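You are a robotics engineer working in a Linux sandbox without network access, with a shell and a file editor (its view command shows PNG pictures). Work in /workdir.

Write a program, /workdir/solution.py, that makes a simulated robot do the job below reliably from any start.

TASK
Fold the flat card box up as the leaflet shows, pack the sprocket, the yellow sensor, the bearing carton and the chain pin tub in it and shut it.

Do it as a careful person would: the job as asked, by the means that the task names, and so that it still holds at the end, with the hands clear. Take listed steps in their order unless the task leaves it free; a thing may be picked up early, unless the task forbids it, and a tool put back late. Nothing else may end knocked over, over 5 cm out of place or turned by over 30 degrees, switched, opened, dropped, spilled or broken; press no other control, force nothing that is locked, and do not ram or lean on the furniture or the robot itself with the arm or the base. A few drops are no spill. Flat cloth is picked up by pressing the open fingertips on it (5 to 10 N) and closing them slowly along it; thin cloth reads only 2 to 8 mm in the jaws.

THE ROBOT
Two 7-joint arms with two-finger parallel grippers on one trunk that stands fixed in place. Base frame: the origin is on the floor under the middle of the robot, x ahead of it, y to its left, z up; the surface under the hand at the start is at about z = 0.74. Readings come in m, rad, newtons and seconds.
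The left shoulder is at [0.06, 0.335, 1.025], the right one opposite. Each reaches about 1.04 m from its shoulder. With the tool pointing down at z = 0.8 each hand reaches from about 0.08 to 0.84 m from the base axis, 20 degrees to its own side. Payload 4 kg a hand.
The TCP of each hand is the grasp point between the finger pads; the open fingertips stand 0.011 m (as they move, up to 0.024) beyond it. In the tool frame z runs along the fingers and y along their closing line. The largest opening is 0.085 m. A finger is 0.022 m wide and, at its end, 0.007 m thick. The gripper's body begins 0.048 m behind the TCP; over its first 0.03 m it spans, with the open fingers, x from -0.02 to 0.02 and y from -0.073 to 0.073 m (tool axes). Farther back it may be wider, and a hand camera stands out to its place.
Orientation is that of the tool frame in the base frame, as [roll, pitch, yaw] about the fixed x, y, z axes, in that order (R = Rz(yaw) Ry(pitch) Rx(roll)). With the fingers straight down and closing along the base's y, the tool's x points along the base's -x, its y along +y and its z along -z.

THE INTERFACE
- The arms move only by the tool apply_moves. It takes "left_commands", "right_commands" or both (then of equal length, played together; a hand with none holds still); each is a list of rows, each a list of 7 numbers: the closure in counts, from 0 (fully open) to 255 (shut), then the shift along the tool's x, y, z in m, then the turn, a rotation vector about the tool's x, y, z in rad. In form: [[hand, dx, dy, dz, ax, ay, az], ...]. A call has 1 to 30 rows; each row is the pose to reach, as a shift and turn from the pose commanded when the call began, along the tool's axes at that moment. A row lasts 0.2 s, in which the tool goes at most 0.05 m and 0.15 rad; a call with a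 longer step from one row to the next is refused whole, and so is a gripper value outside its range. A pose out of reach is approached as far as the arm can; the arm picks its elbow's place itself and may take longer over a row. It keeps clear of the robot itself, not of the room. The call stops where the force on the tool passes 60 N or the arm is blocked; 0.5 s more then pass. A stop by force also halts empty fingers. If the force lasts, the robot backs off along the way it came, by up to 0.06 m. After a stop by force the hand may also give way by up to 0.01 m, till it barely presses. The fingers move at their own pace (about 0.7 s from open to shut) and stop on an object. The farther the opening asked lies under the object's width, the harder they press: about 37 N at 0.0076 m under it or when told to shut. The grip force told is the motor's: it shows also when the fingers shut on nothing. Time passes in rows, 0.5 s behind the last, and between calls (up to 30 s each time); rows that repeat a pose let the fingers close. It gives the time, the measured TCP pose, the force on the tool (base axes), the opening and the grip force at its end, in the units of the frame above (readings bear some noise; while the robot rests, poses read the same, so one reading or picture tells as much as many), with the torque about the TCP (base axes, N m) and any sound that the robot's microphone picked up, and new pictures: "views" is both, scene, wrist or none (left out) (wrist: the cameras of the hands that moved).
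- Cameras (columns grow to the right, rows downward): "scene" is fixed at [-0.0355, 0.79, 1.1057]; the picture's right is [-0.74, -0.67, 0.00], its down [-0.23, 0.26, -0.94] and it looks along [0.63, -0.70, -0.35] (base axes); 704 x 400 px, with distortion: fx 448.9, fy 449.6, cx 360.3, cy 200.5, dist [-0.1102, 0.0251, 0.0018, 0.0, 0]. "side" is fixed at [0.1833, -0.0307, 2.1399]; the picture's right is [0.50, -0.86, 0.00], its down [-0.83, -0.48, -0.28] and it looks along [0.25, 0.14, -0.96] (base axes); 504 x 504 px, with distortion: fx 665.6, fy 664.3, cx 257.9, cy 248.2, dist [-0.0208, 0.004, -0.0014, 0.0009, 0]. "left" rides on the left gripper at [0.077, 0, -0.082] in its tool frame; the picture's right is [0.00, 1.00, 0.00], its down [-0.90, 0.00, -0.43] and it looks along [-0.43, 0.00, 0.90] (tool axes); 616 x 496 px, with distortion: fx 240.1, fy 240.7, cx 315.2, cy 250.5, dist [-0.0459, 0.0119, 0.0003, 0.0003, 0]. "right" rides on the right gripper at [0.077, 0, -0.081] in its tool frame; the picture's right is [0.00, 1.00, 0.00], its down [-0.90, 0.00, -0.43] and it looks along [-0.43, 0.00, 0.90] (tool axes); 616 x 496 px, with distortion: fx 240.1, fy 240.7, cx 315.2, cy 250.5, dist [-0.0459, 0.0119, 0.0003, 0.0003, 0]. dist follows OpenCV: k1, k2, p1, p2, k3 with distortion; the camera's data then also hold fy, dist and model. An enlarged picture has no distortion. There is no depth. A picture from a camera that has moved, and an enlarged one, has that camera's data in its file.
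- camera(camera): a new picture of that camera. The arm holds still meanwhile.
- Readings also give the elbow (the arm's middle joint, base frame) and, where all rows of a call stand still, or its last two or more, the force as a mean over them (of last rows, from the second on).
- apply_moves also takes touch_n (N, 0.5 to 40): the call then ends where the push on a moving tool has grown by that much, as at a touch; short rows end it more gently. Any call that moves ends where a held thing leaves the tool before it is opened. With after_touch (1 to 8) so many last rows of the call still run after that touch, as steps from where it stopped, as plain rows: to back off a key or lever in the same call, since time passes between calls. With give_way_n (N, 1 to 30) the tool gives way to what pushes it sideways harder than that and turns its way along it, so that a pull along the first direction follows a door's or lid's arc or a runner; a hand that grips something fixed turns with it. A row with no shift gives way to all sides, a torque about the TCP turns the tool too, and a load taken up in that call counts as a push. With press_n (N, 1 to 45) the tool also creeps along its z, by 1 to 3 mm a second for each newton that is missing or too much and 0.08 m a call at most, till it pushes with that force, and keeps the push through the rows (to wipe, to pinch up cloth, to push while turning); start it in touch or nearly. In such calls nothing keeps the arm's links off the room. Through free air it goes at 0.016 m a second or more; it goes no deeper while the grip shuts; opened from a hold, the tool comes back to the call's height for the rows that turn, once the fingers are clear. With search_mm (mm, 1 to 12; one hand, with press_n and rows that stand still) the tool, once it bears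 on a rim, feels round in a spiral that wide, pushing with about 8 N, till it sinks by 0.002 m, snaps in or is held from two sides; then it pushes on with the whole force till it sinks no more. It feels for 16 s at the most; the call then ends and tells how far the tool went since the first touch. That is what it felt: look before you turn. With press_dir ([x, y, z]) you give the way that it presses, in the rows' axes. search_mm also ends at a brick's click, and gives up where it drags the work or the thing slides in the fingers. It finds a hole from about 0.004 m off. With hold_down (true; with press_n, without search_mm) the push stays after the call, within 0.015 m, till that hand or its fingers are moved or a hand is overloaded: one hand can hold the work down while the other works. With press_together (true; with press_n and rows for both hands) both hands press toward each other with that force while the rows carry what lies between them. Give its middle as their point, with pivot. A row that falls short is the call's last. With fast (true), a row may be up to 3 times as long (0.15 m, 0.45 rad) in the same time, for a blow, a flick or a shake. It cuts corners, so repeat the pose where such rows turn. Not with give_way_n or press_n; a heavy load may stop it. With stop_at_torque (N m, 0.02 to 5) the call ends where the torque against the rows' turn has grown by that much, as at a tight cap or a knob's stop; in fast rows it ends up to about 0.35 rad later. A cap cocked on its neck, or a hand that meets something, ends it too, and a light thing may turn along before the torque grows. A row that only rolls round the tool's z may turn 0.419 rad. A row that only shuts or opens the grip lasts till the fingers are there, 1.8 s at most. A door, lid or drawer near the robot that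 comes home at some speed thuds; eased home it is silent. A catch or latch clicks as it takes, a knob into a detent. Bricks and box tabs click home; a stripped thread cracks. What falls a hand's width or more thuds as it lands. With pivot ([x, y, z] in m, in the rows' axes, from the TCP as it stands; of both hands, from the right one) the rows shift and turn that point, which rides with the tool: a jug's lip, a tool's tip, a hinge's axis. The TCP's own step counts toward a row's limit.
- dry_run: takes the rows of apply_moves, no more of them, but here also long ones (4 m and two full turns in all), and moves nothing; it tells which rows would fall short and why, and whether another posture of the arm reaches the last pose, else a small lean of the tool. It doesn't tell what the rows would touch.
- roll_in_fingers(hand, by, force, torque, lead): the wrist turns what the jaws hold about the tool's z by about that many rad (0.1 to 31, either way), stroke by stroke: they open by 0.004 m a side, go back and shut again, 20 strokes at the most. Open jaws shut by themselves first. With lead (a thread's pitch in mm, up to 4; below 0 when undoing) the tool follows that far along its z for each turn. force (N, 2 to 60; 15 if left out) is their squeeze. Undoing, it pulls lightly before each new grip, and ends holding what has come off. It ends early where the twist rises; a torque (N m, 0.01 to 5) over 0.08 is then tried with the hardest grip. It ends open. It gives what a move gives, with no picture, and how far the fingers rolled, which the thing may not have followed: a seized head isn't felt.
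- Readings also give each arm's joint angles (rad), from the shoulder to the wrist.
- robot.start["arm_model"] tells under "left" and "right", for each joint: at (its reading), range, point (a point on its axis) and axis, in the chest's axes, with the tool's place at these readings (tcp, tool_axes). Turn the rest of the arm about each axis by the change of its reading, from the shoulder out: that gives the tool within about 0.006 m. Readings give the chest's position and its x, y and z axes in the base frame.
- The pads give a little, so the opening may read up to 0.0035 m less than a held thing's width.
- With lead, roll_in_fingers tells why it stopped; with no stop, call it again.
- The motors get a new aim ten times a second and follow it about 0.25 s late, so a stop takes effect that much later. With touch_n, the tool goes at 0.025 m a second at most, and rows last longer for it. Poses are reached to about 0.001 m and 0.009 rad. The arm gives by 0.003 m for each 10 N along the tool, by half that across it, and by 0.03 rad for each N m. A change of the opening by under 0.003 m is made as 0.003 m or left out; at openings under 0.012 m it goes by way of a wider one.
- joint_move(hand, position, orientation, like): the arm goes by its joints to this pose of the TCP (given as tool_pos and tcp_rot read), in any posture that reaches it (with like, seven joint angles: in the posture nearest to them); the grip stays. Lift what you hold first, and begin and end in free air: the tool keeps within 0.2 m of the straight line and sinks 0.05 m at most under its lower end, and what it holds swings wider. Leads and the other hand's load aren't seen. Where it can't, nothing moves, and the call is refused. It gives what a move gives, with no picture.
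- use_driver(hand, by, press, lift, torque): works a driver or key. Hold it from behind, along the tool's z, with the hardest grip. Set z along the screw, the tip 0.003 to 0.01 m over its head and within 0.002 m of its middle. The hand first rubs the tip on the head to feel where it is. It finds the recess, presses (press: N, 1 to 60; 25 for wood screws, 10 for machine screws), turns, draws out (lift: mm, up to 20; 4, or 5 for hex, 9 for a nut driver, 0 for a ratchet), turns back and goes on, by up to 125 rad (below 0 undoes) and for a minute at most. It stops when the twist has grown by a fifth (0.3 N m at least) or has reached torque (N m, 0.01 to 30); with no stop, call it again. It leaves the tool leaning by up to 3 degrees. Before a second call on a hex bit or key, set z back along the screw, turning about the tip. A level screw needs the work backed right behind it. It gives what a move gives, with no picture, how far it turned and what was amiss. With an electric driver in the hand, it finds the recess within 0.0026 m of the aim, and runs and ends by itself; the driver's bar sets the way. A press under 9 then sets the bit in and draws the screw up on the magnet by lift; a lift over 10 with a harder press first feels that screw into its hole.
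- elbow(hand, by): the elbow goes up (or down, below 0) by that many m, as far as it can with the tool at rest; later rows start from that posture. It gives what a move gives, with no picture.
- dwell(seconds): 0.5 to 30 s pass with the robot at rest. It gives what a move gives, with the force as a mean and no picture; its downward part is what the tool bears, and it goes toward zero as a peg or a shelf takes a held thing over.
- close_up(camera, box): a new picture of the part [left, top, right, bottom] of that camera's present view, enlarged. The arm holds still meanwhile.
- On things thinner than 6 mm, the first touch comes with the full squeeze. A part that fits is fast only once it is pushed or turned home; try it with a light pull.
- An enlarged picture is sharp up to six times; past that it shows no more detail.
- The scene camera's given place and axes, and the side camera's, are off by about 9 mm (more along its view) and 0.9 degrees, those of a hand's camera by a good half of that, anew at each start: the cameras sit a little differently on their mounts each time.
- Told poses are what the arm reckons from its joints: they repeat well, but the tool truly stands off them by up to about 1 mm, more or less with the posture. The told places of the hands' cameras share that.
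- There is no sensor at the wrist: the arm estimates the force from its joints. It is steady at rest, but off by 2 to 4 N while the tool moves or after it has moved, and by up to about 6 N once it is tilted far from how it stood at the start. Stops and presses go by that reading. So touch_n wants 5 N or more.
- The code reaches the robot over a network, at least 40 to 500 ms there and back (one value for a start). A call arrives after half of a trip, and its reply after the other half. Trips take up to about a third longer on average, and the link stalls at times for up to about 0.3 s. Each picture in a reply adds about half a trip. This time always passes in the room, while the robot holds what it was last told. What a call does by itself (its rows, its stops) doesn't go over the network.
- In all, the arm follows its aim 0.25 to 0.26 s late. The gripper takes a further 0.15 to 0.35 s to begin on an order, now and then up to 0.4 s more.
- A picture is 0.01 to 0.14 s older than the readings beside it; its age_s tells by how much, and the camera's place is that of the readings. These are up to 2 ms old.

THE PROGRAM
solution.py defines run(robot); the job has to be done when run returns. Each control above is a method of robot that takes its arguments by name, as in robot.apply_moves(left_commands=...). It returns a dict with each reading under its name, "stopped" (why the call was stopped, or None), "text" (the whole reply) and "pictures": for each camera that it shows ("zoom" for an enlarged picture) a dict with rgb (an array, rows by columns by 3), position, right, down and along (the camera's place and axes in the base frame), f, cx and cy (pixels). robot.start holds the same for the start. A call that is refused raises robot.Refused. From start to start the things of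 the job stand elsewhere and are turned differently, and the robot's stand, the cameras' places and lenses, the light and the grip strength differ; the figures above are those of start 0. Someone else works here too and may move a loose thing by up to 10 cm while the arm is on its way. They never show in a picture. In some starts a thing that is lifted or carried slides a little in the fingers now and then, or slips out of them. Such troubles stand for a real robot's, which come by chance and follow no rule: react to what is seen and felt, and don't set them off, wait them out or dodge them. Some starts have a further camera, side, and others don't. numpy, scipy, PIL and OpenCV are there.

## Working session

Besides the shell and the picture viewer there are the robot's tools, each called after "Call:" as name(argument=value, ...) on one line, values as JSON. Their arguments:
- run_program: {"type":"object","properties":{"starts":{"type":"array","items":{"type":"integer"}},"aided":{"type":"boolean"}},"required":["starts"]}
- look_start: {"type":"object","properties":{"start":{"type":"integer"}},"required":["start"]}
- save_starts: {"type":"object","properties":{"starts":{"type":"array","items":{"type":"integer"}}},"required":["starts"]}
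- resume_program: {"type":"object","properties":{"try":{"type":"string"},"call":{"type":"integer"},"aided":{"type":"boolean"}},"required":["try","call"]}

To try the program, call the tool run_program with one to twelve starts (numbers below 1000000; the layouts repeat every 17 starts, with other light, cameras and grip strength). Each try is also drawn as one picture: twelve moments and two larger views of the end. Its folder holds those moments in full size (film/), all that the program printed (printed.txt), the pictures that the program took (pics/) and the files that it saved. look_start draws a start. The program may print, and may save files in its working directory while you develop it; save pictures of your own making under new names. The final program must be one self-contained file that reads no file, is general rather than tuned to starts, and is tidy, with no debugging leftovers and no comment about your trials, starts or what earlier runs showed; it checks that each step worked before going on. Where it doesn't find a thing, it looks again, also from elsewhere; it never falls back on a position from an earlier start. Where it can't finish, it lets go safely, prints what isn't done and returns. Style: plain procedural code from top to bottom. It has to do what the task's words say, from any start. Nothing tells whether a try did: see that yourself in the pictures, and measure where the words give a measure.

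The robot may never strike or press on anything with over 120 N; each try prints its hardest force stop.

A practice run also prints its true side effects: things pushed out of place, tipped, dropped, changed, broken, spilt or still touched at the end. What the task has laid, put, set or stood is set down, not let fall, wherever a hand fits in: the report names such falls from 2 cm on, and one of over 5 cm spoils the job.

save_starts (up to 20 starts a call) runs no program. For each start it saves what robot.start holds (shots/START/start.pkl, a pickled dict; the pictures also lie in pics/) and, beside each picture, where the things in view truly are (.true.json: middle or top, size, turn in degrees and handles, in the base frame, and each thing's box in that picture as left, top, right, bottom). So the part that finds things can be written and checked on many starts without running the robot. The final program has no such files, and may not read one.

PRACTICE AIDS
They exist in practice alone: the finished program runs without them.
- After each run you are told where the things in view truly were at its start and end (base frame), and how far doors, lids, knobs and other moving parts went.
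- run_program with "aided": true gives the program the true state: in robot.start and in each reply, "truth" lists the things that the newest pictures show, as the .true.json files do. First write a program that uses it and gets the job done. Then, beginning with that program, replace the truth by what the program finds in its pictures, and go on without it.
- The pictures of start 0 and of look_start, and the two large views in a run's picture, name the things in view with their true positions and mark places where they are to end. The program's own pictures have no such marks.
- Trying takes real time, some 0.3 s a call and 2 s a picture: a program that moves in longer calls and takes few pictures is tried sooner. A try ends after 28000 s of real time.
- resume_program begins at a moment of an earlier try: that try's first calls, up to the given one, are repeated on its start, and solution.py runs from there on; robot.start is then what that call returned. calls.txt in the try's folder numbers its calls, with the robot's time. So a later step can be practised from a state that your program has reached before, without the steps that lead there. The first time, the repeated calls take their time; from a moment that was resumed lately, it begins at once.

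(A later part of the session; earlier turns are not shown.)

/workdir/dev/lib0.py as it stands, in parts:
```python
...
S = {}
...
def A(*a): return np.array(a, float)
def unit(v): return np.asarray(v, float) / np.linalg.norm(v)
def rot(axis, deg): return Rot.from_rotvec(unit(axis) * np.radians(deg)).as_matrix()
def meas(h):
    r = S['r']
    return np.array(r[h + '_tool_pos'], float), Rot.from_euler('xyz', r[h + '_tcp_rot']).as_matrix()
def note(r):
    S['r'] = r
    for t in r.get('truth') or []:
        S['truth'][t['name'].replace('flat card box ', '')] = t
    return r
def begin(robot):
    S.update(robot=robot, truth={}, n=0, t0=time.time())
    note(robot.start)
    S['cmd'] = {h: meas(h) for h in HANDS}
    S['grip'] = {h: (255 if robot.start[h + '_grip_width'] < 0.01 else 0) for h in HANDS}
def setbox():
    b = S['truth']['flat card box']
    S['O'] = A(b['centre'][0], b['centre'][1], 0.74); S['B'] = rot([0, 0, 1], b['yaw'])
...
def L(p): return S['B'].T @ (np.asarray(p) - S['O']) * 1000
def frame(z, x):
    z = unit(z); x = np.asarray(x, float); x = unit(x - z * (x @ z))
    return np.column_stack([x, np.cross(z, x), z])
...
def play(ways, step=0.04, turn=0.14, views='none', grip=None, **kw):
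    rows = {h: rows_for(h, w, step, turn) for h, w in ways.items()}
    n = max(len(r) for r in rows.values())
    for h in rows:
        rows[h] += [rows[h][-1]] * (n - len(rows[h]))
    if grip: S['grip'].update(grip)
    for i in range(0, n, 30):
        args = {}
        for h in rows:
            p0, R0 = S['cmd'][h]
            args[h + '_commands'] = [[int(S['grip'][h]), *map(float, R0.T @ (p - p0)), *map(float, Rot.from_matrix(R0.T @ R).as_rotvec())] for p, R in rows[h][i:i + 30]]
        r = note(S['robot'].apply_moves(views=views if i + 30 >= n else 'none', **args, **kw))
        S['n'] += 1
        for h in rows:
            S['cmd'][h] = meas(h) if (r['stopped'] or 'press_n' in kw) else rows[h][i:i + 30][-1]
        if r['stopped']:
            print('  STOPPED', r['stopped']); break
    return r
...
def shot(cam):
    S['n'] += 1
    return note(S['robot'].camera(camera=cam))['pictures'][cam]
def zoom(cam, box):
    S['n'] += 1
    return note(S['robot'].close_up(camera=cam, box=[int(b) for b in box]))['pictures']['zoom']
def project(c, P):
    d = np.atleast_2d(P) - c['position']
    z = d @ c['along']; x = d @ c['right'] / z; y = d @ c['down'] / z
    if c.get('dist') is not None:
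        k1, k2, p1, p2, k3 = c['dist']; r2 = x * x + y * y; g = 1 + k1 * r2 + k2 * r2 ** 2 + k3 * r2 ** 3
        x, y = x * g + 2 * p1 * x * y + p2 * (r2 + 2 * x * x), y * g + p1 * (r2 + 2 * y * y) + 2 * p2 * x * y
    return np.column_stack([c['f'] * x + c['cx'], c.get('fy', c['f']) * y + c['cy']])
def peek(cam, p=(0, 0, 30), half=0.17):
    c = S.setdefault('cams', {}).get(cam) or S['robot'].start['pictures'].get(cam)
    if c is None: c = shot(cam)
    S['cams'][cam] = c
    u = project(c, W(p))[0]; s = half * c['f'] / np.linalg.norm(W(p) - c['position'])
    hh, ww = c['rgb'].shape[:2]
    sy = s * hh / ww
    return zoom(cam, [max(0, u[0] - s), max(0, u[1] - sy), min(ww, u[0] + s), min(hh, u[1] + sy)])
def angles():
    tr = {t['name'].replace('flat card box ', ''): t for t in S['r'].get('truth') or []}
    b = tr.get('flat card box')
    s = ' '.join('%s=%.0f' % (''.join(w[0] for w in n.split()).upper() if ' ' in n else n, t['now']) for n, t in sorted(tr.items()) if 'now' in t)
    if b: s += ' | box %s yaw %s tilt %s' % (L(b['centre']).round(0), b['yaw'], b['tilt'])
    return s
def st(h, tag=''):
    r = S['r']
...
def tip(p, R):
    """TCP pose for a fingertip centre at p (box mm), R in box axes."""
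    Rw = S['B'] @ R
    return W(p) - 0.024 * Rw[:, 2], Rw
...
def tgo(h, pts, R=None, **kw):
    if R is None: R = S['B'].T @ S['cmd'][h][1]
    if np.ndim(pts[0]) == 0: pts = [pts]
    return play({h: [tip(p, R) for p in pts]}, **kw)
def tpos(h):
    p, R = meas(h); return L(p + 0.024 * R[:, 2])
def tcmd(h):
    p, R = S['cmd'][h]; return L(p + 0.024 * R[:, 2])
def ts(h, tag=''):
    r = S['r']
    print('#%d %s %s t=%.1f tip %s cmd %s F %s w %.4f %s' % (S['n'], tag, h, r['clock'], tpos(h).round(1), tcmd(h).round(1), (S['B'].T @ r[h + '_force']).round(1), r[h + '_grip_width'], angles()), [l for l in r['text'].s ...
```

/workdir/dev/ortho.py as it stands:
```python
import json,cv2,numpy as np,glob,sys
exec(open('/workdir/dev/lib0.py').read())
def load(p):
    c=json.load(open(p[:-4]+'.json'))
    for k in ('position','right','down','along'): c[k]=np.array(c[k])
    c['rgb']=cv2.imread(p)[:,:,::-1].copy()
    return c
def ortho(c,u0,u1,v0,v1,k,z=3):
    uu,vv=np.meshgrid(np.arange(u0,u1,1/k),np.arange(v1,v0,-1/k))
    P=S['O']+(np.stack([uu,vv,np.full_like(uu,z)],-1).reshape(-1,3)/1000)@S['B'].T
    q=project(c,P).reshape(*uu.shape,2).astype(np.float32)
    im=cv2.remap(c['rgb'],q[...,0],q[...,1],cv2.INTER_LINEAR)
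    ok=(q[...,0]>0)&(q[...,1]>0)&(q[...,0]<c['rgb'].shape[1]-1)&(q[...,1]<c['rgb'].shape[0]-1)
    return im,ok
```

```bash
cd /workdir; d=$(ls -d runs/* | tail -1); echo $d; cat $d/printed.txt | cut -c1-260; ls $d/pics | grep png | tr '\n' ' '
```

```text
runs/004_start13
#1  left t=1.9 tip [-150.4   30.   149.7] cmd [-150.   30.  150.] F [ 2.   1.6 -0.6] w 0.0000 BW=-0 FW=-0 IW=0 LBE=0 LFE=-0 LLW=0 LS=0 lid=0 RS=0 WT=-0 | box [0. 0. 1.] yaw -4.0 tilt 0 []
#2  right t=5.5 tip [ 20.  -49.1  25.4] cmd [ 20. -50.  25.] F [0.5 0.5 0.5] w 0.0000 BW=-0 FW=-0 IW=0 LBE=0 LFE=-0 LS=0 RBE=0 RFE=-0 RS=0 WT=-0 | box [0. 0. 1.] yaw -4.0 tilt 0 []
  STOPPED stopped in row 13 (right hand): the force on the tool changed by as much as was asked; the commanded pose now lies on the row's line, as far along as the tool got
#3  right t=8.8 tip [ 19.9 -49.3   5.4] cmd [ 19.9 -49.3   5.4] F [-0.1 -0.7  2.4] w 0.0000 BW=0 FW=0 IW=-0 LBE=0 LFE=0 LS=0 RBE=0 RFE=0 RS=0 WT=-0 | box [0. 0. 1.] yaw -4.0 tilt 0 []
#4  right t=10.4 tip [ 20.5 -48.6   4.3] cmd [ 20.5 -48.6   4.3] F [-1.6 -2.7 14.2] w 0.0000 BW=0 FW=0 IW=-0 LBE=0 LFE=0 LS=0 RBE=0 RFE=0 RS=0 WT=-0 | box [-0.  1.  1.] yaw -4.0 tilt 0 []
clock: 10.4
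left_tool_pos: [0.3134, 0.2752, 0.9139]
left_tcp_rot: [3.138, 0.0, 3.07]
left_force: [2.2, 1.6, -0.7]
left_mean force: [2.15, 1.79, -0.81]
left_torque: [-0.32, 0.42, 0.12]
left_grip_width: 0.0
left_grip_force: 24.2
left_joint angles: [-0.457, 0.136, -0.731, 2.246, 0.133, 0.799, 2.852]
left_elbow: [0.105, 0.3599, 1.4421]
right_tool_pos: [0.477, 0.1714, 0.764]
right_tcp_rot: [2.531, 0.005, 3.07]
right_force: [-1.8, -2.6, 14.2]
right_mean force: [-1.61, -2.66, 11.56]
right_still pressing with: 15
right_torque: [-0.04, 0.13, 0.17]
right_grip_width: 0.0
right_grip_force: 18.9
right_joint angles: [0.257, 1.098, -0.747, 1.581, 0.679, 0.255, 1.916]
right_elbow: [0.4219, -0.242, 1.2201]
right joints allow a turn about the tool's z of: [6.283, -1.571]
chest position: [-0.0003, -0.0001, 1.0248]
chest axes: [[1.0, 0.0, 0.0003], [0.0, 1.0, 0.0001], [-0.0003, -0.0001, 1.0]]
#5  left t=11.8 tip [-156.7   29.8   14.3] cmd [-156.   30.   15.] F [3.8 2.6 0.5] w 0.0000 BW=0 FW=0 IW=-0 LBE=0 LFE=0 LS=0 RBE=0 RFE=0 RS=0 WT=-0 | box [-0.  1.  1.] yaw -4.0 tilt 0 []
  STOPPED stopped in row 10 (left hand): the force on the tool changed by as much as was asked; the commanded pose now lies on the row's line, as far along as the tool got
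#6  left t=14.4 tip [-156.6   29.6   -0.1] cmd [-156.6   29.6   -0.1] F [ 2.5  1.3 -0.7] w 0.0000 BW=0 FW=0 IW=-0 LBE=0 LFE=0 LS=0 RBE=0 RFE=0 RS=0 WT=-0 | box [-0.  1.  1.] yaw -4.0 tilt 0 []
#7  left t=15.1 tip [-155.7   30.4    0. ] cmd [-156.    30.     0.7] F [ 2.5  1.3 -0.8] w 0.0000 BW=0 FW=0 IW=-0 LBE=0 LFE=0 LS=0 RBE=0 RFE=0 RS=0 WT=-0 | box [-0.  1.  1.] yaw -4.0 tilt 0 []
  STOPPED stopped in row 14 (left hand): the force on the tool changed by as much as was asked; the commanded pose now lies on the row's line, as far along as the tool got
#8  left t=18.5 tip [-148.3   31.1    0.9] cmd [-148.3   31.1    0.9] F [ 2.4  1.5 -0.9] w 0.0000 BW=0 FW=0 IW=-0 LBE=0 LFE=0 LS=0 RBE=0 RFE=0 RS=0 WT=-0 | box [3. 1. 1.] yaw -4.0 tilt 0 []
#8  right t=18.5 tip [ 23.2 -48.3   4.5] cmd [ 20.5 -48.6   4.3] F [ 0.5 -2.6 14.7] w 0.0000 BW=0 FW=0 IW=-0 LBE=0 LFE=0 LS=0 RBE=0 RFE=0 RS=0 WT=-0 | box [3. 1. 1.] yaw -4.0 tilt 0 []
#10 5 left t=20.0 tip [-146.3   29.2    4.8] cmd [-147.1   30.     4.9] F [ 2.9  2.1 -0.4] w 0.0000 BW=0 FW=0 IW=-0 LBE=0 LFE=0 LS=1 RBE=0 RFE=0 RS=0 WT=-0 | box [3. 2. 1.] yaw -4.0 tilt 0 []
#12 10 left t=21.6 tip [-146.9   30.     9.3] cmd [-146.6   30.     9. ] F [ 3.3  1.2 -0.2] w 0.0000 BW=0 FW=0 IW=-0 LBE=0 LFE=0 LS=1 RBE=0 RFE=0 RS=0 WT=-0 | box [3. 2. 1.] yaw -4.0 tilt 0 []
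#14 20 left t=23.2 tip [-144.1   30.    17. ] cmd [-144.4   30.    17.1] F [ 3.3  1.3 -0.6] w 0.0000 BW=0 FW=0 IW=-0 LBE=0 LFE=0 LS=1 RBE=0 RFE=0 RS=0 WT=-0 | box [3. 2. 1.] yaw -4.0 tilt 0 []
#16 40 left t=25.1 tip [-136.5   29.5   25.7] cmd [-136.1   30.    25.7] F [ 2.5  1.4 -1.1] w 0.0000 BW=0 FW=0 IW=-0 LBE=0 LFE=0 LS=1 RBE=0 RFE=0 RS=0 WT=-0 | box [3. 2. 1.] yaw -4.0 tilt 0 []
#18 60 left t=27.3 tip [-122.9   30.1   25.3] cmd [-123.3   30.    25.7] F [ 4.  -0.3 -1.4] w 0.0000 BW=0 FW=0 IW=-0 LBE=0 LFE=0 LS=1 RBE=0 RFE=0 RS=0 WT=-0 | box [3. 2. 1.] yaw -4.0 tilt 0 []
#20 90 left t=30.1 tip [-99.4  29.8  25.8] cmd [-99.3  30.   25.7] F [ 2.3  1.  -2.3] w 0.0000 BW=0 FW=0 IW=-0 LBE=0 LFE=0 LS=1 RBE=0 RFE=0 RS=0 WT=-0 | box [3. 2. 1.] yaw -4.0 tilt 0 []
#22 in 0 left t=31.0 tip [-99.3  29.7  26. ] cmd [-99.3  30.   25.7] F [ 2.3  1.1 -2.2] w 0.0000 BW=0 FW=0 IW=-0 LBE=0 LFE=0 LS=1 RBE=0 RFE=0 RS=0 WT=-0 | box [3. 2. 1.] yaw -4.0 tilt 0 []
#23 out left t=32.4 tip [-139.2   29.7   25.6] cmd [-139.3   30.    25.7] F [2.6 0.4 0. ] w 0.0000 BW=0 FW=0 IW=-0 LBE=0 LFE=0 LS=1 RBE=0 RFE=0 RS=0 WT=-0 | box [3. 2. 1.] yaw -4.0 tilt 0 []
#24 in 8 left t=35.7 tip [-91.   29.9  26.1] cmd [-91.3  30.   25.7] F [ 2.8  1.9 -0.2] w 0.0000 BW=0 FW=0 IW=-0 LBE=0 LFE=0 LS=1 RBE=0 RFE=0 RS=0 WT=-0 | box [3. 2. 1.] yaw -4.0 tilt 0 []
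#25 out left t=37.4 tip [-139.7   28.9   25.9] cmd [-139.3   30.    25.7] F [ 1.7  0.9 -1.5] w 0.0000 BW=0 FW=0 IW=-0 LBE=0 LFE=0 LS=1 RBE=0 RFE=0 RS=0 WT=-0 | box [3. 2. 1.] yaw -4.0 tilt 0 []
#26 in 16 left t=40.8 tip [-83.4  30.   26.6] cmd [-83.3  30.   25.7] F [ 1.2 -0.3 -1.4] w 0.0000 BW=0 FW=0 IW=-0 LBE=0 LFE=0 LS=1 RBE=0 RFE=0 RS=0 WT=-0 | box [3. 2. 1.] yaw -4.0 tilt 0 []
#27 out left t=42.6 tip [-139.5   29.5   25.8] cmd [-139.3   30.    25.7] F [ 1.7  0.7 -0.8] w 0.0000 BW=0 FW=0 IW=-0 LBE=0 LFE=0 LS=1 RBE=0 RFE=0 RS=0 WT=-0 | box [3. 2. 1.] yaw -4.0 tilt 0 []
#28 in 24 left t=46.5 tip [-75.5  29.7  26.3] cmd [-75.3  30.   25.7] F [ 1.3  2.1 -3.1] w 0.0000 BW=0 FW=0 IW=-0 LBE=0 LFE=0 LS=1 RBE=0 RFE=0 RS=0 WT=-0 | box [3. 2. 1.] yaw -4.0 tilt 0 []
#29 out left t=48.5 tip [-139.6   29.5   25.7] cmd [-139.3   30.    25.7] F [2.2 1.2 1.5] w 0.0000 BW=0 FW=0 IW=-0 LBE=0 LFE=0 LS=1 RBE=0 RFE=0 RS=0 WT=-0 | box [3. 2. 1.] yaw -4.0 tilt 0 []
#30 in 32 left t=52.7 tip [-67.2  29.1  26.6] cmd [-67.3  30.   25.7] F [ 2.   0.7 -0.3] w 0.0000 BW=0 FW=0 IW=-0 LBE=0 LFE=0 LS=1 RBE=0 RFE=0 RS=0 WT=-0 | box [3. 2. 1.] yaw -4.0 tilt 0 []
#31 out left t=55.0 tip [-139.1   29.8   25.8] cmd [-139.3   30.    25.7] F [ 2.3  0.5 -1.9] w 0.0000 BW=0 FW=0 IW=-0 LBE=0 LFE=0 LS=1 RBE=0 RFE=0 RS=0 WT=-0 | box [3. 2. 1.] yaw -4.0 tilt 0 []
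Traceback (most recent call last):
  File "solution.py", line 135, in run
    peek('scene'); ts('left'); ts('right')
                   ~~^^^^^^^^
  File "solution.py", line 108, in ts
    print('#%d %s %s t=%.1f tip %s cmd %s F %s w %.4f %s' % (S['n'], tag, h, r['clock'], tpos(h).round(1), tcmd(h).round(1), (S['B'].T @ r[h + '_force']).round(1), r[h + '_grip_width'], angles()), [l for l in r['text'].split('\n') if 'sound' in l or 'heard' in
                                                                             ~^^^^^^^^^
KeyError: 'clock'
000_left.png 000_right.png 000_scene.png 000_side.png 010_scene.png 011_zoom.png 012_scene.png 013_zoom.png 014_scene.png 015_zoom.png 016_scene.png 017_zoom.png 018_scene.png 019_zoom.png 020_scene.png 021_zoom.png 022_scene.png 023_zoom.png 024_scene.png 025_scene.png 026_scene.png 027_scene.png 028_scene.png 029_scene.png 030_scene.png 031_scene.png 032_scene.png 033_scene.png 036_zoom.png 
```

View /workdir/runs/004_start13/pics/011_zoom.png

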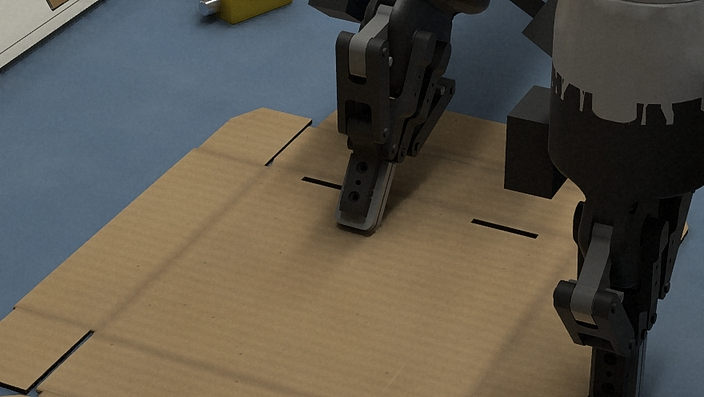

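```bash
cd /workdir; python3 - <<'E'
s=open('dev/lib0.py').read()
s=s.replace("def note(r):\n    S['r'] = r\n","LOG = open('log.txt', 'w', buffering=1)\ndef log(*a): print(*a, file=LOG)\ndef note(r):\n    if 'clock' in r: S['r'] = r\n    if r.get('pictures') and r.get('truth'): S['new'] = r['truth']\n")
s=s.replace("print('  STOPPED', r['stopped'])","log('  STOPPED', r['stopped'][:70])")
s=s[:s.index('def angles')]+'''def angles():
    tr = {t['name'].replace('flat card box ', ''): t for t in S.pop('new', [])}
    b = tr.get('flat card box')
    s = ' '.join('%s=%.0f' % (''.join(w[0] for w in n.split()).upper() if ' ' in n else n, t['now']) for n, t in sorted(tr.items()) if 'now' in t and abs(t['now']) > 0.5)
    if b: s += ' |%s y%s t%s' % (L(b['centre']).round(0), b['yaw'], b['tilt'])
    return s
'''+s[s.index('DOWN = '):s.index('def ts(')]+'''def ts(h, tag=''):
    r = S['r']
    extra = [l for l in r['text'].split('\\n') if not l.startswith(('left', 'right', 'chest', 'clock', 'stopped', 'truth'))]
    log('#%d %s %s t=%.0f tip%s cmd%s F%s w%.1f %s' % (S['n'], tag, h[0], r['clock'], tpos(h).round(1), tcmd(h).round(1), (S['B'].T @ r[h + '_force']).round(1), 1000 * r[h + '_grip_width'], angles()), ' '.join(extra)[:150])
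'''
open('dev/lib0.py','w').write(s)
E
cat > lg <<'E'
#!/bin/bash
cd /workdir; d=$(ls -d runs/* | tail -1); echo $d $(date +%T); cat $d/log.txt | sed 's/\[ */[/g; s/  */ /g; s/\. / /g; s/\.\]/]/g' | cut -c1-260; ls $d/pics | grep png | sed 's/.png//' | tr '\n' ' '
E
chmod +x lg
cat > dev/e2.py <<'E'
def run(robot):
    begin(robot); setbox()
    RH = frame([0, np.sin(0.6), -np.cos(0.6)], [-1, 0, 0])
    RW = frame([0,0,-1], [-1, 0, 0])
    S['grip'] = {'left':255,'right':255}
    tgo('left', [-156, 30, 150], RW)
    tgo('right', [[20, -50, 150],[20, -50, 15]], RH)
    tgo('right', [20, -50, 0], touch_n=6, step=0.002); ts('right')
    tgo('right', tcmd('right') - [0, 0, 6], step=0.002); ts('right')
    tgo('left', [-156, 30, 10])
    tgo('left', [-156, 30, -5], touch_n=6, step=0.002); ts('left')
    z0 = tpos('left')[2]
    tgo('left', [-156, 30, z0+0.8])
    u0 = -150.5
    for d in (0, 2, 4, 6):
        tgo('left', [u0 + d, 30, z0+0.8], step=0.002); ts('left'); ts('right')
    prev = 0
    for a in (5, 10, 20, 40, 60, 90):
        pts = [[u0 + 6 + 48 * (1 - np.cos(np.radians(b))), 30, z0 + 0.8 + min(48 * np.sin(np.radians(b)), 25)] for b in np.linspace(prev, a, 5)[1:]]
        tgo('left', pts, step=0.003, views='scene'); ts('left', str(a)); prev = a
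        if a == 20 and S['truth']['left side']['now'] < 3: return
    peek('scene')
    p = tcmd('left')
    for d in (0, 8, 16, 24, 32):
        tgo('left', p + [d, 0, 0], step=0.008, views='scene'); ts('left', 'in %d' % d)
        tgo('left', p + [-40, 0, 0], step=0.02, views='scene'); ts('left', 'out')
    robot.dwell(seconds=20); S['n'] += 1
    peek('scene'); ts('left'); ts('right')
E
./mk lib0 e2
```

```text
ok
```

Call:
run_program(starts=[13], aided=true)

```text
start 13: the program ran to its end; ended at 21 s after 14 calls; force stops 0; side effects: spares box is still touched; picture: runs/005_start13/film.png
truly, at the start (base frame, m): flat card box middle [0.461, 0.235, 0.741], turned -4.0 degrees; sprocket middle [0.399, -0.169, 0.752], turned -112.0 degrees; flat card box inside top [0.461, 0.237, 0.743], turned -4.0 degrees; yellow sensor middle [0.651, -0.044, 0.75], turned -26.0 degrees; bearing carton middle [0.624, -0.244, 0.75], turned 24.0 degrees; chain pin tub middle [0.623, -0.128, 0.753], turned -158.0 degrees; flat card box right side middle [0.576, 0.228, 0.741], turned to 0.0 degrees (shut 90.0, open 0.0); flat card box back wall middle [0.468, 0.351, 0.741], turned to -0.0 degrees (shut 90.0, open 0.0); flat card box front wall middle [0.453, 0.12, 0.741], turned to -0.0 degrees (shut 90.0, open 0.0); flat card box right back ear middle [0.583, 0.343, 0.741], turned to 0.0 degrees (shut 90.0, open 0.0); flat card box left side middle [0.345, 0.243, 0.741], turned to 0.0 degrees (shut 90.0, open 0.0); flat card box wall top middle [0.451, 0.092, 0.741], turned to -0.0 degrees (shut 90.0, open 0.0); flat card box right front ear middle [0.568, 0.111, 0.741], turned to -0.0 degrees (shut 90.0, open 0.0); flat card box left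 back ear middle [0.353, 0.358, 0.741], turned to 0.0 degrees (shut 90.0, open 0.0); flat card box inner wall middle [0.45, 0.066, 0.741], turned to 0.0 degrees (shut 90.0, open 0.0); flat card box left front ear middle [0.338, 0.125, 0.741], turned to -0.0 degrees (shut 90.0, open 0.0)
truly, at the end (base frame, m): flat card box middle [0.467, 0.235, 0.741], turned -5.0 degrees; sprocket middle [0.399, -0.169, 0.752], turned -112.0 degrees; flat card box inside top [0.467, 0.237, 0.743], turned -5.0 degrees; yellow sensor middle [0.651, -0.044, 0.75], turned -26.0 degrees; bearing carton middle [0.624, -0.244, 0.75], turned 24.0 degrees; chain pin tub middle [0.623, -0.128, 0.753], turned -158.0 degrees; flat card box left side middle [0.352, 0.245, 0.742], turned to 0.5 degrees (shut 90.0, open 0.0); flat card box front wall middle [0.458, 0.12, 0.742], turned to 0.0 degrees (shut 90.0, open 0.0); flat card box wall top middle [0.456, 0.093, 0.742], turned to -0.0 degrees (shut 90.0, open 0.0); flat card box left back ear middle [0.361, 0.359, 0.742], turned to 0.0 degrees (shut 90.0, open 0.0); flat card box inner wall middle [0.454, 0.066, 0.742], turned to -0.0 degrees (shut 90.0, open 0.0); flat card box right front ear middle [0.573, 0.109, 0.742], turned to 0.0 degrees (shut 90.0, open 0.0); flat card box right side middle [0.583, 0.226, 0.742], turned to 0.0 degrees (shut 90.0, open 0.0); flat card box left front ear middle [0.343, 0.128, 0.742], turned to 0.0 degrees (shut 90.0, open 0.0); flat card box back wall middle [0.476, 0.351, 0.741], turned to 0.0 degrees (shut 90.0, open 0.0); flat card box right back ear middle [0.591, 0.341, 0.742], turned to 0.0 degrees (shut 90.0, open 0.0)
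truly, parts that move: flat card box right side turns from 90 (shut) to 0 (open) degrees: 0 at the start, 0 to 0 on the way, 0 at the end; flat card box back wall turns from 90 (shut) to 0 (open) degrees: -0 at the start, -0 to -0 on the way, 0 at the end; flat card box front wall turns from 90 (shut) to 0 (open) degrees: -0 at the start, -0 to -0 on the way, 0 at the end; flat card box right back ear turns from 90 (shut) to 0 (open) degrees: 0 at the start, 0 to 0 on the way, 0 at the end; flat card box left side turns from 90 (shut) to 0 (open) degrees: 0 at the start, 0 to 0.5 on the way, 0.5 at the end; flat card box wall top turns from 90 (shut) to 0 (open) degrees: -0 at the start, -0 to -0 on the way, -0 at the end; flat card box right front ear turns from 90 (shut) to 0 (open) degrees: -0 at the start, -0 to -0 on the way, 0 at the end; flat card box left back ear turns from 90 (shut) to 0 (open) degrees: 0 at the start, 0 to 0 on the way, 0 at the end
```

```bash
cd /workdir; ./lg
```

```text
runs/005_start13 12:52:55
 STOPPED stopped in row 8 (right hand): the force on the tool changed by as muc
#3 r t=8 tip[20.2 -49 5.4] cmd[20.2 -49 5.4] F[-0.4 0.6 1.7] w0.0 |[0 0 1] y-4.0 t0 
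#4 r t=9 tip[20.5 -48.8 4.5] cmd[20.2 -49 -0.6] F[-1.2 0 8.2] w0.0 
 STOPPED stopped in row 8 (left hand): the force on the tool changed by as much
#6 l t=13 tip[-156.6 30.9 -0.2] cmd[-156.6 30.9 -0.2] F[1.9 2.3 0 ] w0.0 
#8 l t=15 tip[-150.8 29.8 0.4] cmd[-150.5 30 0.6] F[1.3 0.8 -0.3] w0.0 
#8 r t=15 tip[20.4 -49 5.4] cmd[20.2 -49 -0.6] F[-0.5 0.7 2.4] w0.0 
#9 l t=15 tip[-149.3 29.9 0.6] cmd[-148.5 30 0.6] F[-0.2 1.5 0.5] w0.0 
#9 r t=15 tip[20.7 -49.3 5.5] cmd[20.2 -49 -0.6] F[0 0 2.6] w0.0 
#10 l t=16 tip[-147.4 29.9 0.6] cmd[-146.5 30 0.6] F[-0.1 0.8 0.2] w0.0 
#10 r t=16 tip[20.5 -49.1 5.4] cmd[20.2 -49 -0.6] F[0.9 0.5 2.6] w0.0 
#11 l t=17 tip[-145.4 30.2 0.6] cmd[-144.5 30 0.6] F[0.3 1.3 -0.4] w0.0 
#11 r t=17 tip[20.2 -49.2 5.4] cmd[20.2 -49 -0.6] F[0.3 0.4 2.7] w0.0 
#12 5 l t=18 tip[-143.9 29.6 5 ] cmd[-144.3 30 4.8] F[2.2 1.1 -2 ] w0.0 |[6 0 1] y-5.0 t0 
#13 10 l t=20 tip[-144 29.3 9.2] cmd[-143.8 30 8.9] F[1.2 1.1 -2.2] w0.0 |[6 0 1] y-5.0 t0 
#14 20 l t=21 tip[-142 29.8 17.6] cmd[-141.6 30 17 ] F[2 0.7 -3.2] w0.0 |[6 0 1] y-5.0 t0 
000_left 000_right 000_scene 000_side 014_scene 015_scene 016_scene 
```

```bash
cd /workdir; cat >> dev/lib0.py <<'E'
def press(h, n, d=(0, 0, -1), rows=4, **kw):
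    return play({h: [S['cmd'][h]] * rows}, press_n=n, press_dir=[float(x) for x in S['cmd'][h][1].T @ S['B'] @ np.asarray(d, float)], **kw)
E
cat > dev/e2.py <<'E'
def run(robot):
    begin(robot); setbox()
    RH = frame([0, np.sin(0.6), -np.cos(0.6)], [-1, 0, 0])
    RW = frame([0,0,-1], [-1, 0, 0])
    S['grip'] = {'left':255,'right':255}
    tgo('left', [-156, 30, 150], RW)
    tgo('right', [[20, -50, 150],[20, -50, 10]], RH)
    tgo('right', [20, -50, 0], step=0.002); ts('right')
    for i in range(3):
        tgo('right', [20, -50, 0], step=0.002); ts('right')
    tgo('right', [20, -50, 10], step=0.002); ts('right')
    S['cmd']['right'] = meas('right')
    tgo('right', [20, -50, 6], step=0.002); ts('right')
    press('right', 25, hold_down=True); ts('right')
    tgo('left', [-156, 30, 10])
    tgo('left', [-156, 30, -5], touch_n=6, step=0.002); ts('left')
    z0 = tpos('left')[2]
    tgo('left', [-156, 30, z0+0.8])
    u0 = -150.5
    for d in (0, 2, 4, 6, 8):
        tgo('left', [u0 + d, 30, z0+0.8], step=0.002); ts('left'); ts('right')
    prev = 0
    for a in (5, 10, 20, 40, 60, 90):
        pts = [[u0 + 8 + 48 * (1 - np.cos(np.radians(b))), 30, z0 + 0.8 + min(48 * np.sin(np.radians(b)), 25)] for b in np.linspace(prev, a, 5)[1:]]
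        tgo('left', pts, step=0.003, views='scene'); ts('left', str(a)); prev = a
        if a == 20 and S['truth']['left side']['now'] < 3: return
    peek('scene')
    p = tcmd('left')
    for d in (0, 8, 16, 24, 32):
        tgo('left', p + [d, 0, 0], step=0.008, views='scene'); ts('left', 'in %d' % d)
        tgo('left', p + [-40, 0, 0], step=0.02, views='scene'); ts('left', 'out')
    robot.dwell(seconds=20); S['n'] += 1
    peek('scene'); ts('left'); ts('right')
E
./mk lib0 e2
```

```text
ok
```

Call:
run_program(starts=[13], aided=true)

```text
start 13: the program ran to its end; ended at 27 s after 20 calls; force stops 0; side effects: spares box is still touched; picture: runs/006_start13/film.png
truly, at the start (base frame, m): flat card box middle [0.461, 0.235, 0.741], turned -4.0 degrees; sprocket middle [0.399, -0.169, 0.752], turned -112.0 degrees; flat card box inside top [0.461, 0.237, 0.743], turned -4.0 degrees; yellow sensor middle [0.651, -0.044, 0.75], turned -26.0 degrees; bearing carton middle [0.624, -0.244, 0.75], turned 24.0 degrees; chain pin tub middle [0.623, -0.128, 0.753], turned -158.0 degrees; flat card box right side middle [0.576, 0.228, 0.741], turned to 0.0 degrees (shut 90.0, open 0.0); flat card box back wall middle [0.468, 0.351, 0.741], turned to -0.0 degrees (shut 90.0, open 0.0); flat card box front wall middle [0.453, 0.12, 0.741], turned to -0.0 degrees (shut 90.0, open 0.0); flat card box right back ear middle [0.583, 0.343, 0.741], turned to 0.0 degrees (shut 90.0, open 0.0); flat card box left side middle [0.345, 0.243, 0.741], turned to 0.0 degrees (shut 90.0, open 0.0); flat card box wall top middle [0.451, 0.092, 0.741], turned to -0.0 degrees (shut 90.0, open 0.0); flat card box right front ear middle [0.568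, 0.111, 0.741], turned to -0.0 degrees (shut 90.0, open 0.0); flat card box left back ear middle [0.353, 0.358, 0.741], turned to 0.0 degrees (shut 90.0, open 0.0); flat card box inner wall middle [0.45, 0.066, 0.741], turned to 0.0 degrees (shut 90.0, open 0.0); flat card box left front ear middle [0.338, 0.125, 0.741], turned to -0.0 degrees (shut 90.0, open 0.0)
truly, at the end (base frame, m): flat card box middle [0.465, 0.238, 0.741], turned -4.0 degrees; sprocket middle [0.399, -0.169, 0.752], turned -112.0 degrees; flat card box inside top [0.465, 0.24, 0.743], turned -4.0 degrees; yellow sensor middle [0.651, -0.044, 0.75], turned -26.0 degrees; bearing carton middle [0.624, -0.244, 0.75], turned 24.0 degrees; chain pin tub middle [0.623, -0.128, 0.753], turned -158.0 degrees; flat card box left side middle [0.35, 0.247, 0.742], turned to 0.1 degrees (shut 90.0, open 0.0); flat card box front wall middle [0.456, 0.123, 0.741], turned to 0.0 degrees (shut 90.0, open 0.0); flat card box wall top middle [0.454, 0.095, 0.742], turned to -0.0 degrees (shut 90.0, open 0.0); flat card box left back ear middle [0.359, 0.362, 0.742], turned to 0.0 degrees (shut 90.0, open 0.0); flat card box inner wall middle [0.452, 0.068, 0.742], turned to -0.0 degrees (shut 90.0, open 0.0); flat card box right front ear middle [0.571, 0.112, 0.742], turned to 0.0 degrees (shut 90.0, open 0.0); flat card box right side middle [0.58, 0.229, 0.741], turned to 0.0 degrees (shut 90.0, open 0.0); flat card box left front ear middle [0.341, 0.13, 0.742], turned to 0.0 degrees (shut 90.0, open 0.0); flat card box back wall middle [0.474, 0.354, 0.741], turned to 0.0 degrees (shut 90.0, open 0.0); flat card box right back ear middle [0.589, 0.344, 0.742], turned to 0.0 degrees (shut 90.0, open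 0.0)
truly, parts that move: flat card box right side turns from 90 (shut) to 0 (open) degrees: 0 at the start, 0 to 0 on the way, 0 at the end; flat card box back wall turns from 90 (shut) to 0 (open) degrees: -0 at the start, -0 to -0 on the way, 0 at the end; flat card box front wall turns from 90 (shut) to 0 (open) degrees: -0 at the start, -0 to -0 on the way, 0 at the end; flat card box right back ear turns from 90 (shut) to 0 (open) degrees: 0 at the start, 0 to 0 on the way, 0 at the end; flat card box left side turns from 90 (shut) to 0 (open) degrees: 0 at the start, 0 to 7.2 on the way, 0.1 at the end; flat card box wall top turns from 90 (shut) to 0 (open) degrees: -0 at the start, -0 to -0 on the way, -0 at the end; flat card box right front ear turns from 90 (shut) to 0 (open) degrees: -0 at the start, -0 to -0 on the way, 0 at the end; flat card box left back ear turns from 90 (shut) to 0 (open) degrees: 0 at the start, 0 to 0 on the way, 0 at the end
```

```bash
cd /workdir; ./lg
```

```text
runs/006_start13 12:54:17
#3 r t=7 tip[20 -48.9 4.7] cmd[20 -50 0] F[-1.6 -2.9 7.8] w0.0 |[0 0 1] y-4.0 t0 
#4 r t=8 tip[20 -48.9 4.6] cmd[20 -50 0] F[-1.5 -3 7.8] w0.0 
#5 r t=9 tip[20 -48.9 4.6] cmd[20 -50 0] F[-1.5 -2.9 7.8] w0.0 
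#6 r t=9 tip[20 -48.9 4.6] cmd[20 -50 0] F[-1.5 -2.8 7.9] w0.0 
#7 r t=11 tip[19.9 -49.3 10.7] cmd[20 -50 10] F[-0.3 0.2 -0.5] w0.0 
#8 r t=12 tip[20.6 -50.3 5.6] cmd[20 -50 6] F[0.4 -0.1 1.3] w0.0 
#9 r t=14 tip[21.2 -49 4.1] cmd[21.2 -49 4.1] F[-4.7 -6.4 24.6] w0.0 
 STOPPED stopped in row 7 (left hand): the force on the tool changed by as much
#11 l t=17 tip[-156.7 29.5 0 ] cmd[-156.7 29.5 0 ] F[3.6 1.7 -2.1] w0.0 
#13 l t=19 tip[-150.4 30.7 0.2] cmd[-150.5 30 0.8] F[2.3 1 -2.5] w0.0 
#13 r t=19 tip[21.4 -48.6 4.1] cmd[21.2 -49 4.1] F[-4.3 -6.2 24.7] w0.0 
#14 l t=20 tip[-150.2 30.9 0.3] cmd[-148.5 30 0.8] F[0.2 1.8 -2.5] w0.0 
#14 r t=20 tip[21.6 -48.4 4.1] cmd[21.2 -49 4.1] F[-3.8 -5.4 24.1] w0.0 
#15 l t=21 tip[-149.5 31.7 0.4] cmd[-146.5 30 0.8] F[-1.6 2.2 -1.7] w0.0 
#15 r t=21 tip[21.7 -48.3 4.4] cmd[21.2 -49 4.1] F[-3.5 -4.7 23.6] w0.0 
#16 l t=22 tip[-149.1 32.1 0.7] cmd[-144.5 30 0.8] F[-2.3 2.9 -2.4] w0.0 
#16 r t=22 tip[22.1 -48 4.4] cmd[21.2 -49 4.1] F[-2.8 -5.4 24.7] w0.0 
#17 l t=22 tip[-147.9 32.6 0.4] cmd[-142.5 30 0.8] F[-5 3.4 -0.3] w0.0 
#17 r t=22 tip[23.1 -47.4 4.2] cmd[21.2 -49 4.1] F[-1.5 -4.4 24.4] w0.0 
#18 5 l t=24 tip[-147.5 32.8 3.4] cmd[-142.3 30 5 ] F[-3.1 3.5 -3.5] w0.0 LS=3 |[3 3 1] y-4.0 t0 
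#19 10 l t=25 tip[-146.2 32.3 7.9] cmd[-141.8 30 9.1] F[-3.3 3 -4.2] w0.0 LS=7 |[4 3 1] y-4.0 t0 
#20 20 l t=27 tip[-139.5 30.8 17.2] cmd[-139.6 30 17.2] F[3 0.3 -2.2] w0.0 |[4 3 1] y-4.0 t0 
000_left 000_right 000_scene 000_side 022_scene 023_scene 024_scene 
```

```bash
cd /workdir; cat > dev/e3.py <<'E'
import pickle
def run(robot):
    begin(robot); setbox()
    c = robot.start['pictures']['scene']
    p = A(0.42, 0.15, 0.93)
    d = p - c['position']; d[2] = 0; d = unit(d)
    az = np.degrees(np.arctan2(d[1], d[0]))
    log(az, c['position'])
    out = []
    for a in (az - 90 + 360, az + 180 + 180):
        R = frame([0,0,-1], [np.cos(np.radians(a)), np.sin(np.radians(a)), 0])
        for g in (0, 255):
            S['grip']['left'] = g
            play({'left': [(p, R)] * 6})
            u = project(c, p + [0, 0, 0.1])[0]
            z = zoom('scene', [u[0] - 160, max(u[1] - 90, 0), u[0] + 160, u[1] + 90])
            out.append((z, meas('left')))
            log(S['r']['left_joint angles'])
    pickle.dump(out, open('grip.pkl', 'wb'))
E
./mk lib0 e3
```

```text
ok
```

Call:
run_program(starts=[13], aided=true)

```text
start 13: the program ran to its end; ended at 12 s after 8 calls; force stops 0; side effects: none; picture: runs/007_start13/film.png
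truly, at the start (base frame, m): flat card box middle [0.461, 0.235, 0.741], turned -4.0 degrees; sprocket middle [0.399, -0.169, 0.752], turned -112.0 degrees; flat card box inside top [0.461, 0.237, 0.743], turned -4.0 degrees; yellow sensor middle [0.651, -0.044, 0.75], turned -26.0 degrees; bearing carton middle [0.624, -0.244, 0.75], turned 24.0 degrees; chain pin tub middle [0.623, -0.128, 0.753], turned -158.0 degrees; flat card box right side middle [0.576, 0.228, 0.741], turned to 0.0 degrees (shut 90.0, open 0.0); flat card box back wall middle [0.468, 0.351, 0.741], turned to -0.0 degrees (shut 90.0, open 0.0); flat card box front wall middle [0.453, 0.12, 0.741], turned to -0.0 degrees (shut 90.0, open 0.0); flat card box right back ear middle [0.583, 0.343, 0.741], turned to 0.0 degrees (shut 90.0, open 0.0); flat card box left side middle [0.345, 0.243, 0.741], turned to 0.0 degrees (shut 90.0, open 0.0); flat card box wall top middle [0.451, 0.092, 0.741], turned to -0.0 degrees (shut 90.0, open 0.0); flat card box right front ear middle [0.568, 0.111, 0.741], turned to -0.0 degrees (shut 90.0, open 0.0); flat card box left back ear middle [0.353, 0.358, 0.741], turned to 0.0 degrees (shut 90.0, open 0.0); flat card box inner wall middle [0.45, 0.066, 0.741], turned to 0.0 degrees (shut 90.0, open 0.0); flat card box left front ear middle [0.338, 0.125, 0.741], turned to -0.0 degrees (shut 90.0, open 0.0)
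truly, at the end (base frame, m): flat card box middle [0.461, 0.235, 0.741], turned -4.0 degrees; sprocket middle [0.399, -0.169, 0.752], turned -112.0 degrees; flat card box inside top [0.461, 0.237, 0.743], turned -4.0 degrees; yellow sensor middle [0.651, -0.044, 0.75], turned -26.0 degrees; bearing carton middle [0.624, -0.244, 0.75], turned 24.0 degrees; chain pin tub middle [0.623, -0.128, 0.753], turned -158.0 degrees; flat card box front wall middle [0.453, 0.12, 0.741], turned to -0.0 degrees (shut 90.0, open 0.0); flat card box wall top middle [0.451, 0.092, 0.741], turned to -0.0 degrees (shut 90.0, open 0.0); flat card box left front ear middle [0.338, 0.125, 0.741], turned to -0.0 degrees (shut 90.0, open 0.0); flat card box inner wall middle [0.45, 0.066, 0.741], turned to 0.0 degrees (shut 90.0, open 0.0); flat card box left side middle [0.345, 0.243, 0.741], turned to 0.0 degrees (shut 90.0, open 0.0); flat card box right front ear middle [0.568, 0.111, 0.741], turned to -0.0 degrees (shut 90.0, open 0.0); flat card box right side middle [0.576, 0.228, 0.741], turned to 0.0 degrees (shut 90.0, open 0.0); flat card box back wall middle [0.468, 0.351, 0.741], turned to -0.0 degrees (shut 90.0, open 0.0); flat card box left back ear middle [0.353, 0.358, 0.741], turned to 0.0 degrees (shut 90.0, open 0.0); flat card box right back ear middle [0.583, 0.343, 0.741], turned to 0.0 degrees (shut 90.0, open 0.0)
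truly, parts that move: flat card box right side turns from 90 (shut) to 0 (open) degrees: 0 at the start, 0 to 0 on the way, 0 at the end; flat card box back wall turns from 90 (shut) to 0 (open) degrees: -0 at the start, -0 to -0 on the way, -0 at the end; flat card box front wall turns from 90 (shut) to 0 (open) degrees: -0 at the start, -0 to -0 on the way, -0 at the end; flat card box right back ear turns from 90 (shut) to 0 (open) degrees: 0 at the start, 0 to 0 on the way, 0 at the end; flat card box left side turns from 90 (shut) to 0 (open) degrees: 0 at the start, 0 to 0 on the way, 0 at the end; flat card box wall top turns from 90 (shut) to 0 (open) degrees: -0 at the start, -0 to -0 on the way, -0 at the end; flat card box right front ear turns from 90 (shut) to 0 (open) degrees: -0 at the start, -0 to -0 on the way, -0 at the end; flat card box left back ear turns from 90 (shut) to 0 (open) degrees: 0 at the start, 0 to 0 on the way, 0 at the end
```

```bash
cd /workdir; ./lg; python3 - <<'E'
exec(open('/workdir/dev/ortho.py').read())
import pickle,glob
out=pickle.load(open(sorted(glob.glob('runs/*'))[-1]+'/grip.pkl','rb'))
ims=[]
for i,(c,(p,R)) in enumerate(out):
    k=2.5
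    ax=R[:,0] if i<2 else R[:,1]
    aa,zz=np.meshgrid(np.arange(-90,130,1/k) if i<2 else np.arange(-100,100,1/k),np.arange(-260,50,1/k))
    P=p+(aa.reshape(-1,1)*ax+zz.reshape(-1,1)*R[:,2])/1000
    q=project(c,P).reshape(*aa.shape,2).astype(np.float32)
    im=cv2.remap(c['rgb'],q[...,0],q[...,1],cv2.INTER_CUBIC)[:,:,::-1].copy()
    im=(255*(im/255.)**0.6).astype(np.uint8)
    for a in range(-80,130,20):
        x=int((a-aa.min())*k); cv2.line(im,(x,0),(x,im.shape[0]),(0,160,0) if a else (0,0,255),1) if a%40==0 else None; cv2.putText(im,str(a),(x,12),0,0.35,(0,255,255))
    for z in range(-240,50,20):
        y=int((z+260)*k); cv2.line(im,(0,y),(im.shape[1],y),(0,160,0) if z else (0,0,255),1) if z%40==0 else None; cv2.putText(im,str(z),(0,y),0,0.35,(0,255,255))
    ims.append(im)
cv2.imwrite('tmp/a.png',np.hstack(ims[1:]))
E
```

```text
runs/007_start13 12:55:58
-72.81965796564627 [0.1683 0.9641 1.262 ]
[0.017, 0.421, -0.607, 1.819, 0.283, 0.988, 2.101]
[0.017, 0.421, -0.607, 1.819, 0.283, 0.988, 2.101]
[0.284, 0.367, -0.239, 1.824, 0.106, 0.965, 0.703]
[0.284, 0.367, -0.239, 1.822, 0.106, 0.965, 0.703]
000_left 000_right 000_scene 000_side 002_zoom 005_zoom 007_zoom 010_zoom 
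```

View /workdir/tmp/a.png

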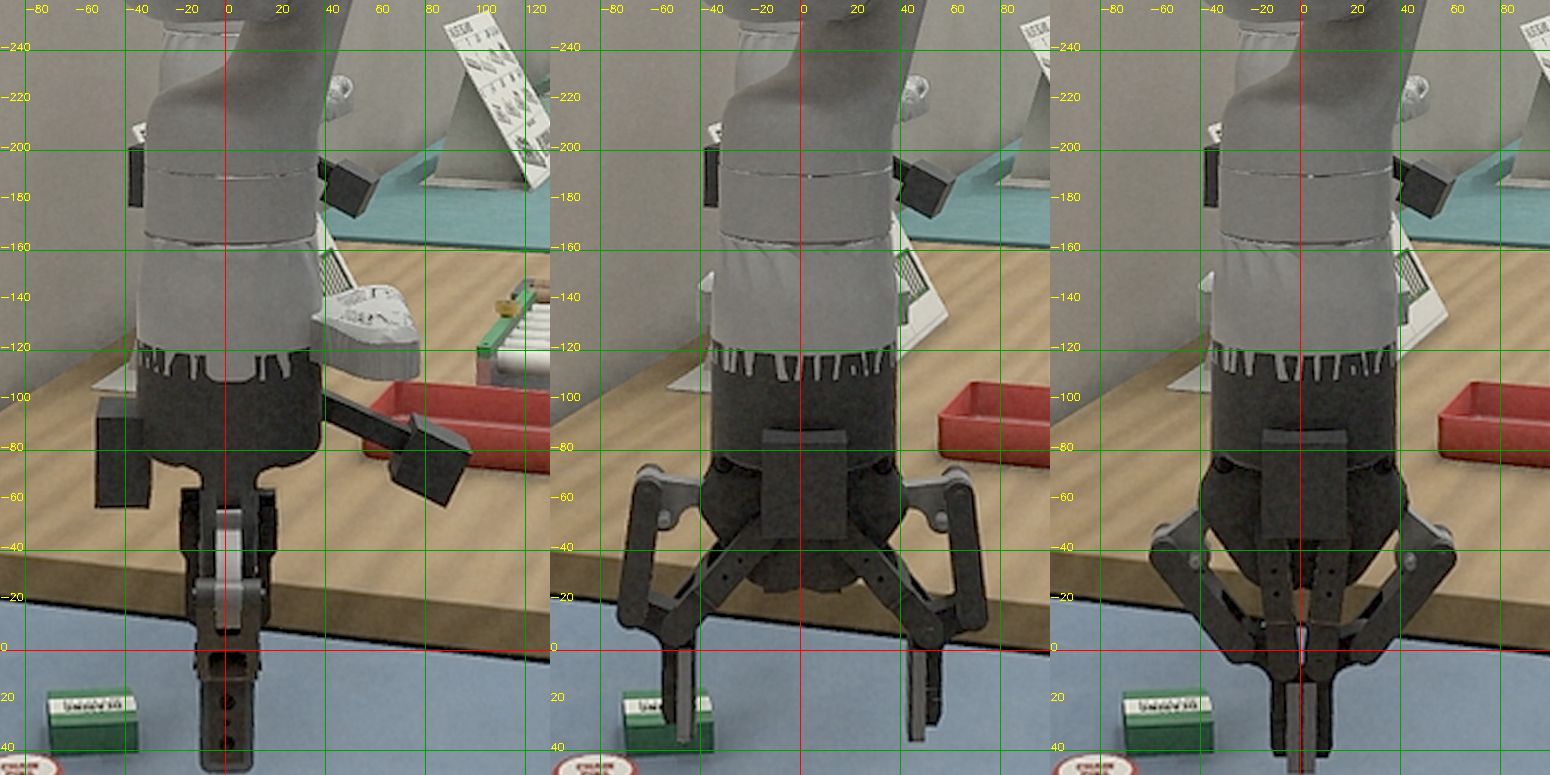

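```bash
cd /workdir; cat >> dev/lib0.py <<'E'
def refit():
    """box pose from the truth of the side walls' hinges"""
    tr = S['truth']
    a, b = A(*tr['left side']['pivot']), A(*tr['right side']['pivot'])
    c, d = A(*tr['front wall']['pivot']), A(*tr['back wall']['pivot'])
    yaw = (np.arctan2(*(b - a)[1::-1]) + np.arctan2(*(d - c)[1::-1]) - np.pi / 2) / 2
    m = (c + d) / 2
    S['O'] = A(m[0], m[1], 0.74); S['B'] = rot([0, 0, 1], np.degrees(yaw))
def az(phi, tilt=0, toward=0):
    """tool down, camera at azimuth phi; then the body leans by tilt toward azimuth 'toward'"""
    R = frame([0, 0, -1], [np.cos(np.radians(phi)), np.sin(np.radians(phi)), 0])
    t = np.radians(toward)
    return rot([-np.sin(t), np.cos(t), 0], tilt) @ R
E
cat > dev/e2.py <<'E'
def run(robot):
    begin(robot); setbox()
    S['grip'] = {'left':255,'right':255}
    tgo('left', [-156, 30, 150], az(180))
    play({'right':[tip([20, -150, 200], az(90)), tip([20, 10, 150], az(0, 40, -90)), tip([20, 10, 8], az(0, 40, -90))]})
    press('right', 30, hold_down=True, views='scene'); ts('right')
    refit()
    for phi, half, pre, stp in ((180, 11, 10, 0.003), (180, 11, 10, 0.008), (270, 6.5, 10, 0.008)):
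        tgo('left', [-160, 15, 30], az(phi))
        tgo('left', [-156, 15, 0.0], step=0.01); ts('left')
        u0 = -139.5 - half
        tgo('left', [u0 + pre, 15, 0.0], step=0.004); ts('left'); ts('right')
        pts = [[u0 + pre * max(0, 1 - b / 90) + 48 * (1 - np.cos(np.radians(b))), 15, min(48 * np.sin(np.radians(b)), 12)] for b in (15, 25, 35, 45)]
        tgo('left', pts, step=stp, views='scene'); ts('left', 'lifted')
        peek('scene')
        tgo('left', [-165, 15, 14], views='scene'); ts('left', 'out')
        refit()
        if S['truth']['left side']['now'] > 5: break
    else: return
    tgo('left', [-165, 15, 30], az(180))
    tgo('left', [-165, 15, 4], az(180))
    for u in (-120, -112, -104, -96, -88, -80, -72):
        tgo('left', [[-125, 15, 15], [u, 15, 25]], step=0.008, views='scene'); ts('left', 'in %d' % u)
        tgo('left', [-155, 15, 15], step=0.02, views='scene'); ts('left', 'out')
    robot.dwell(seconds=20); S['n'] += 1
    shot('scene'); ts('left'); ts('right')
E
./mk lib0 e2
```

```text
ok
```

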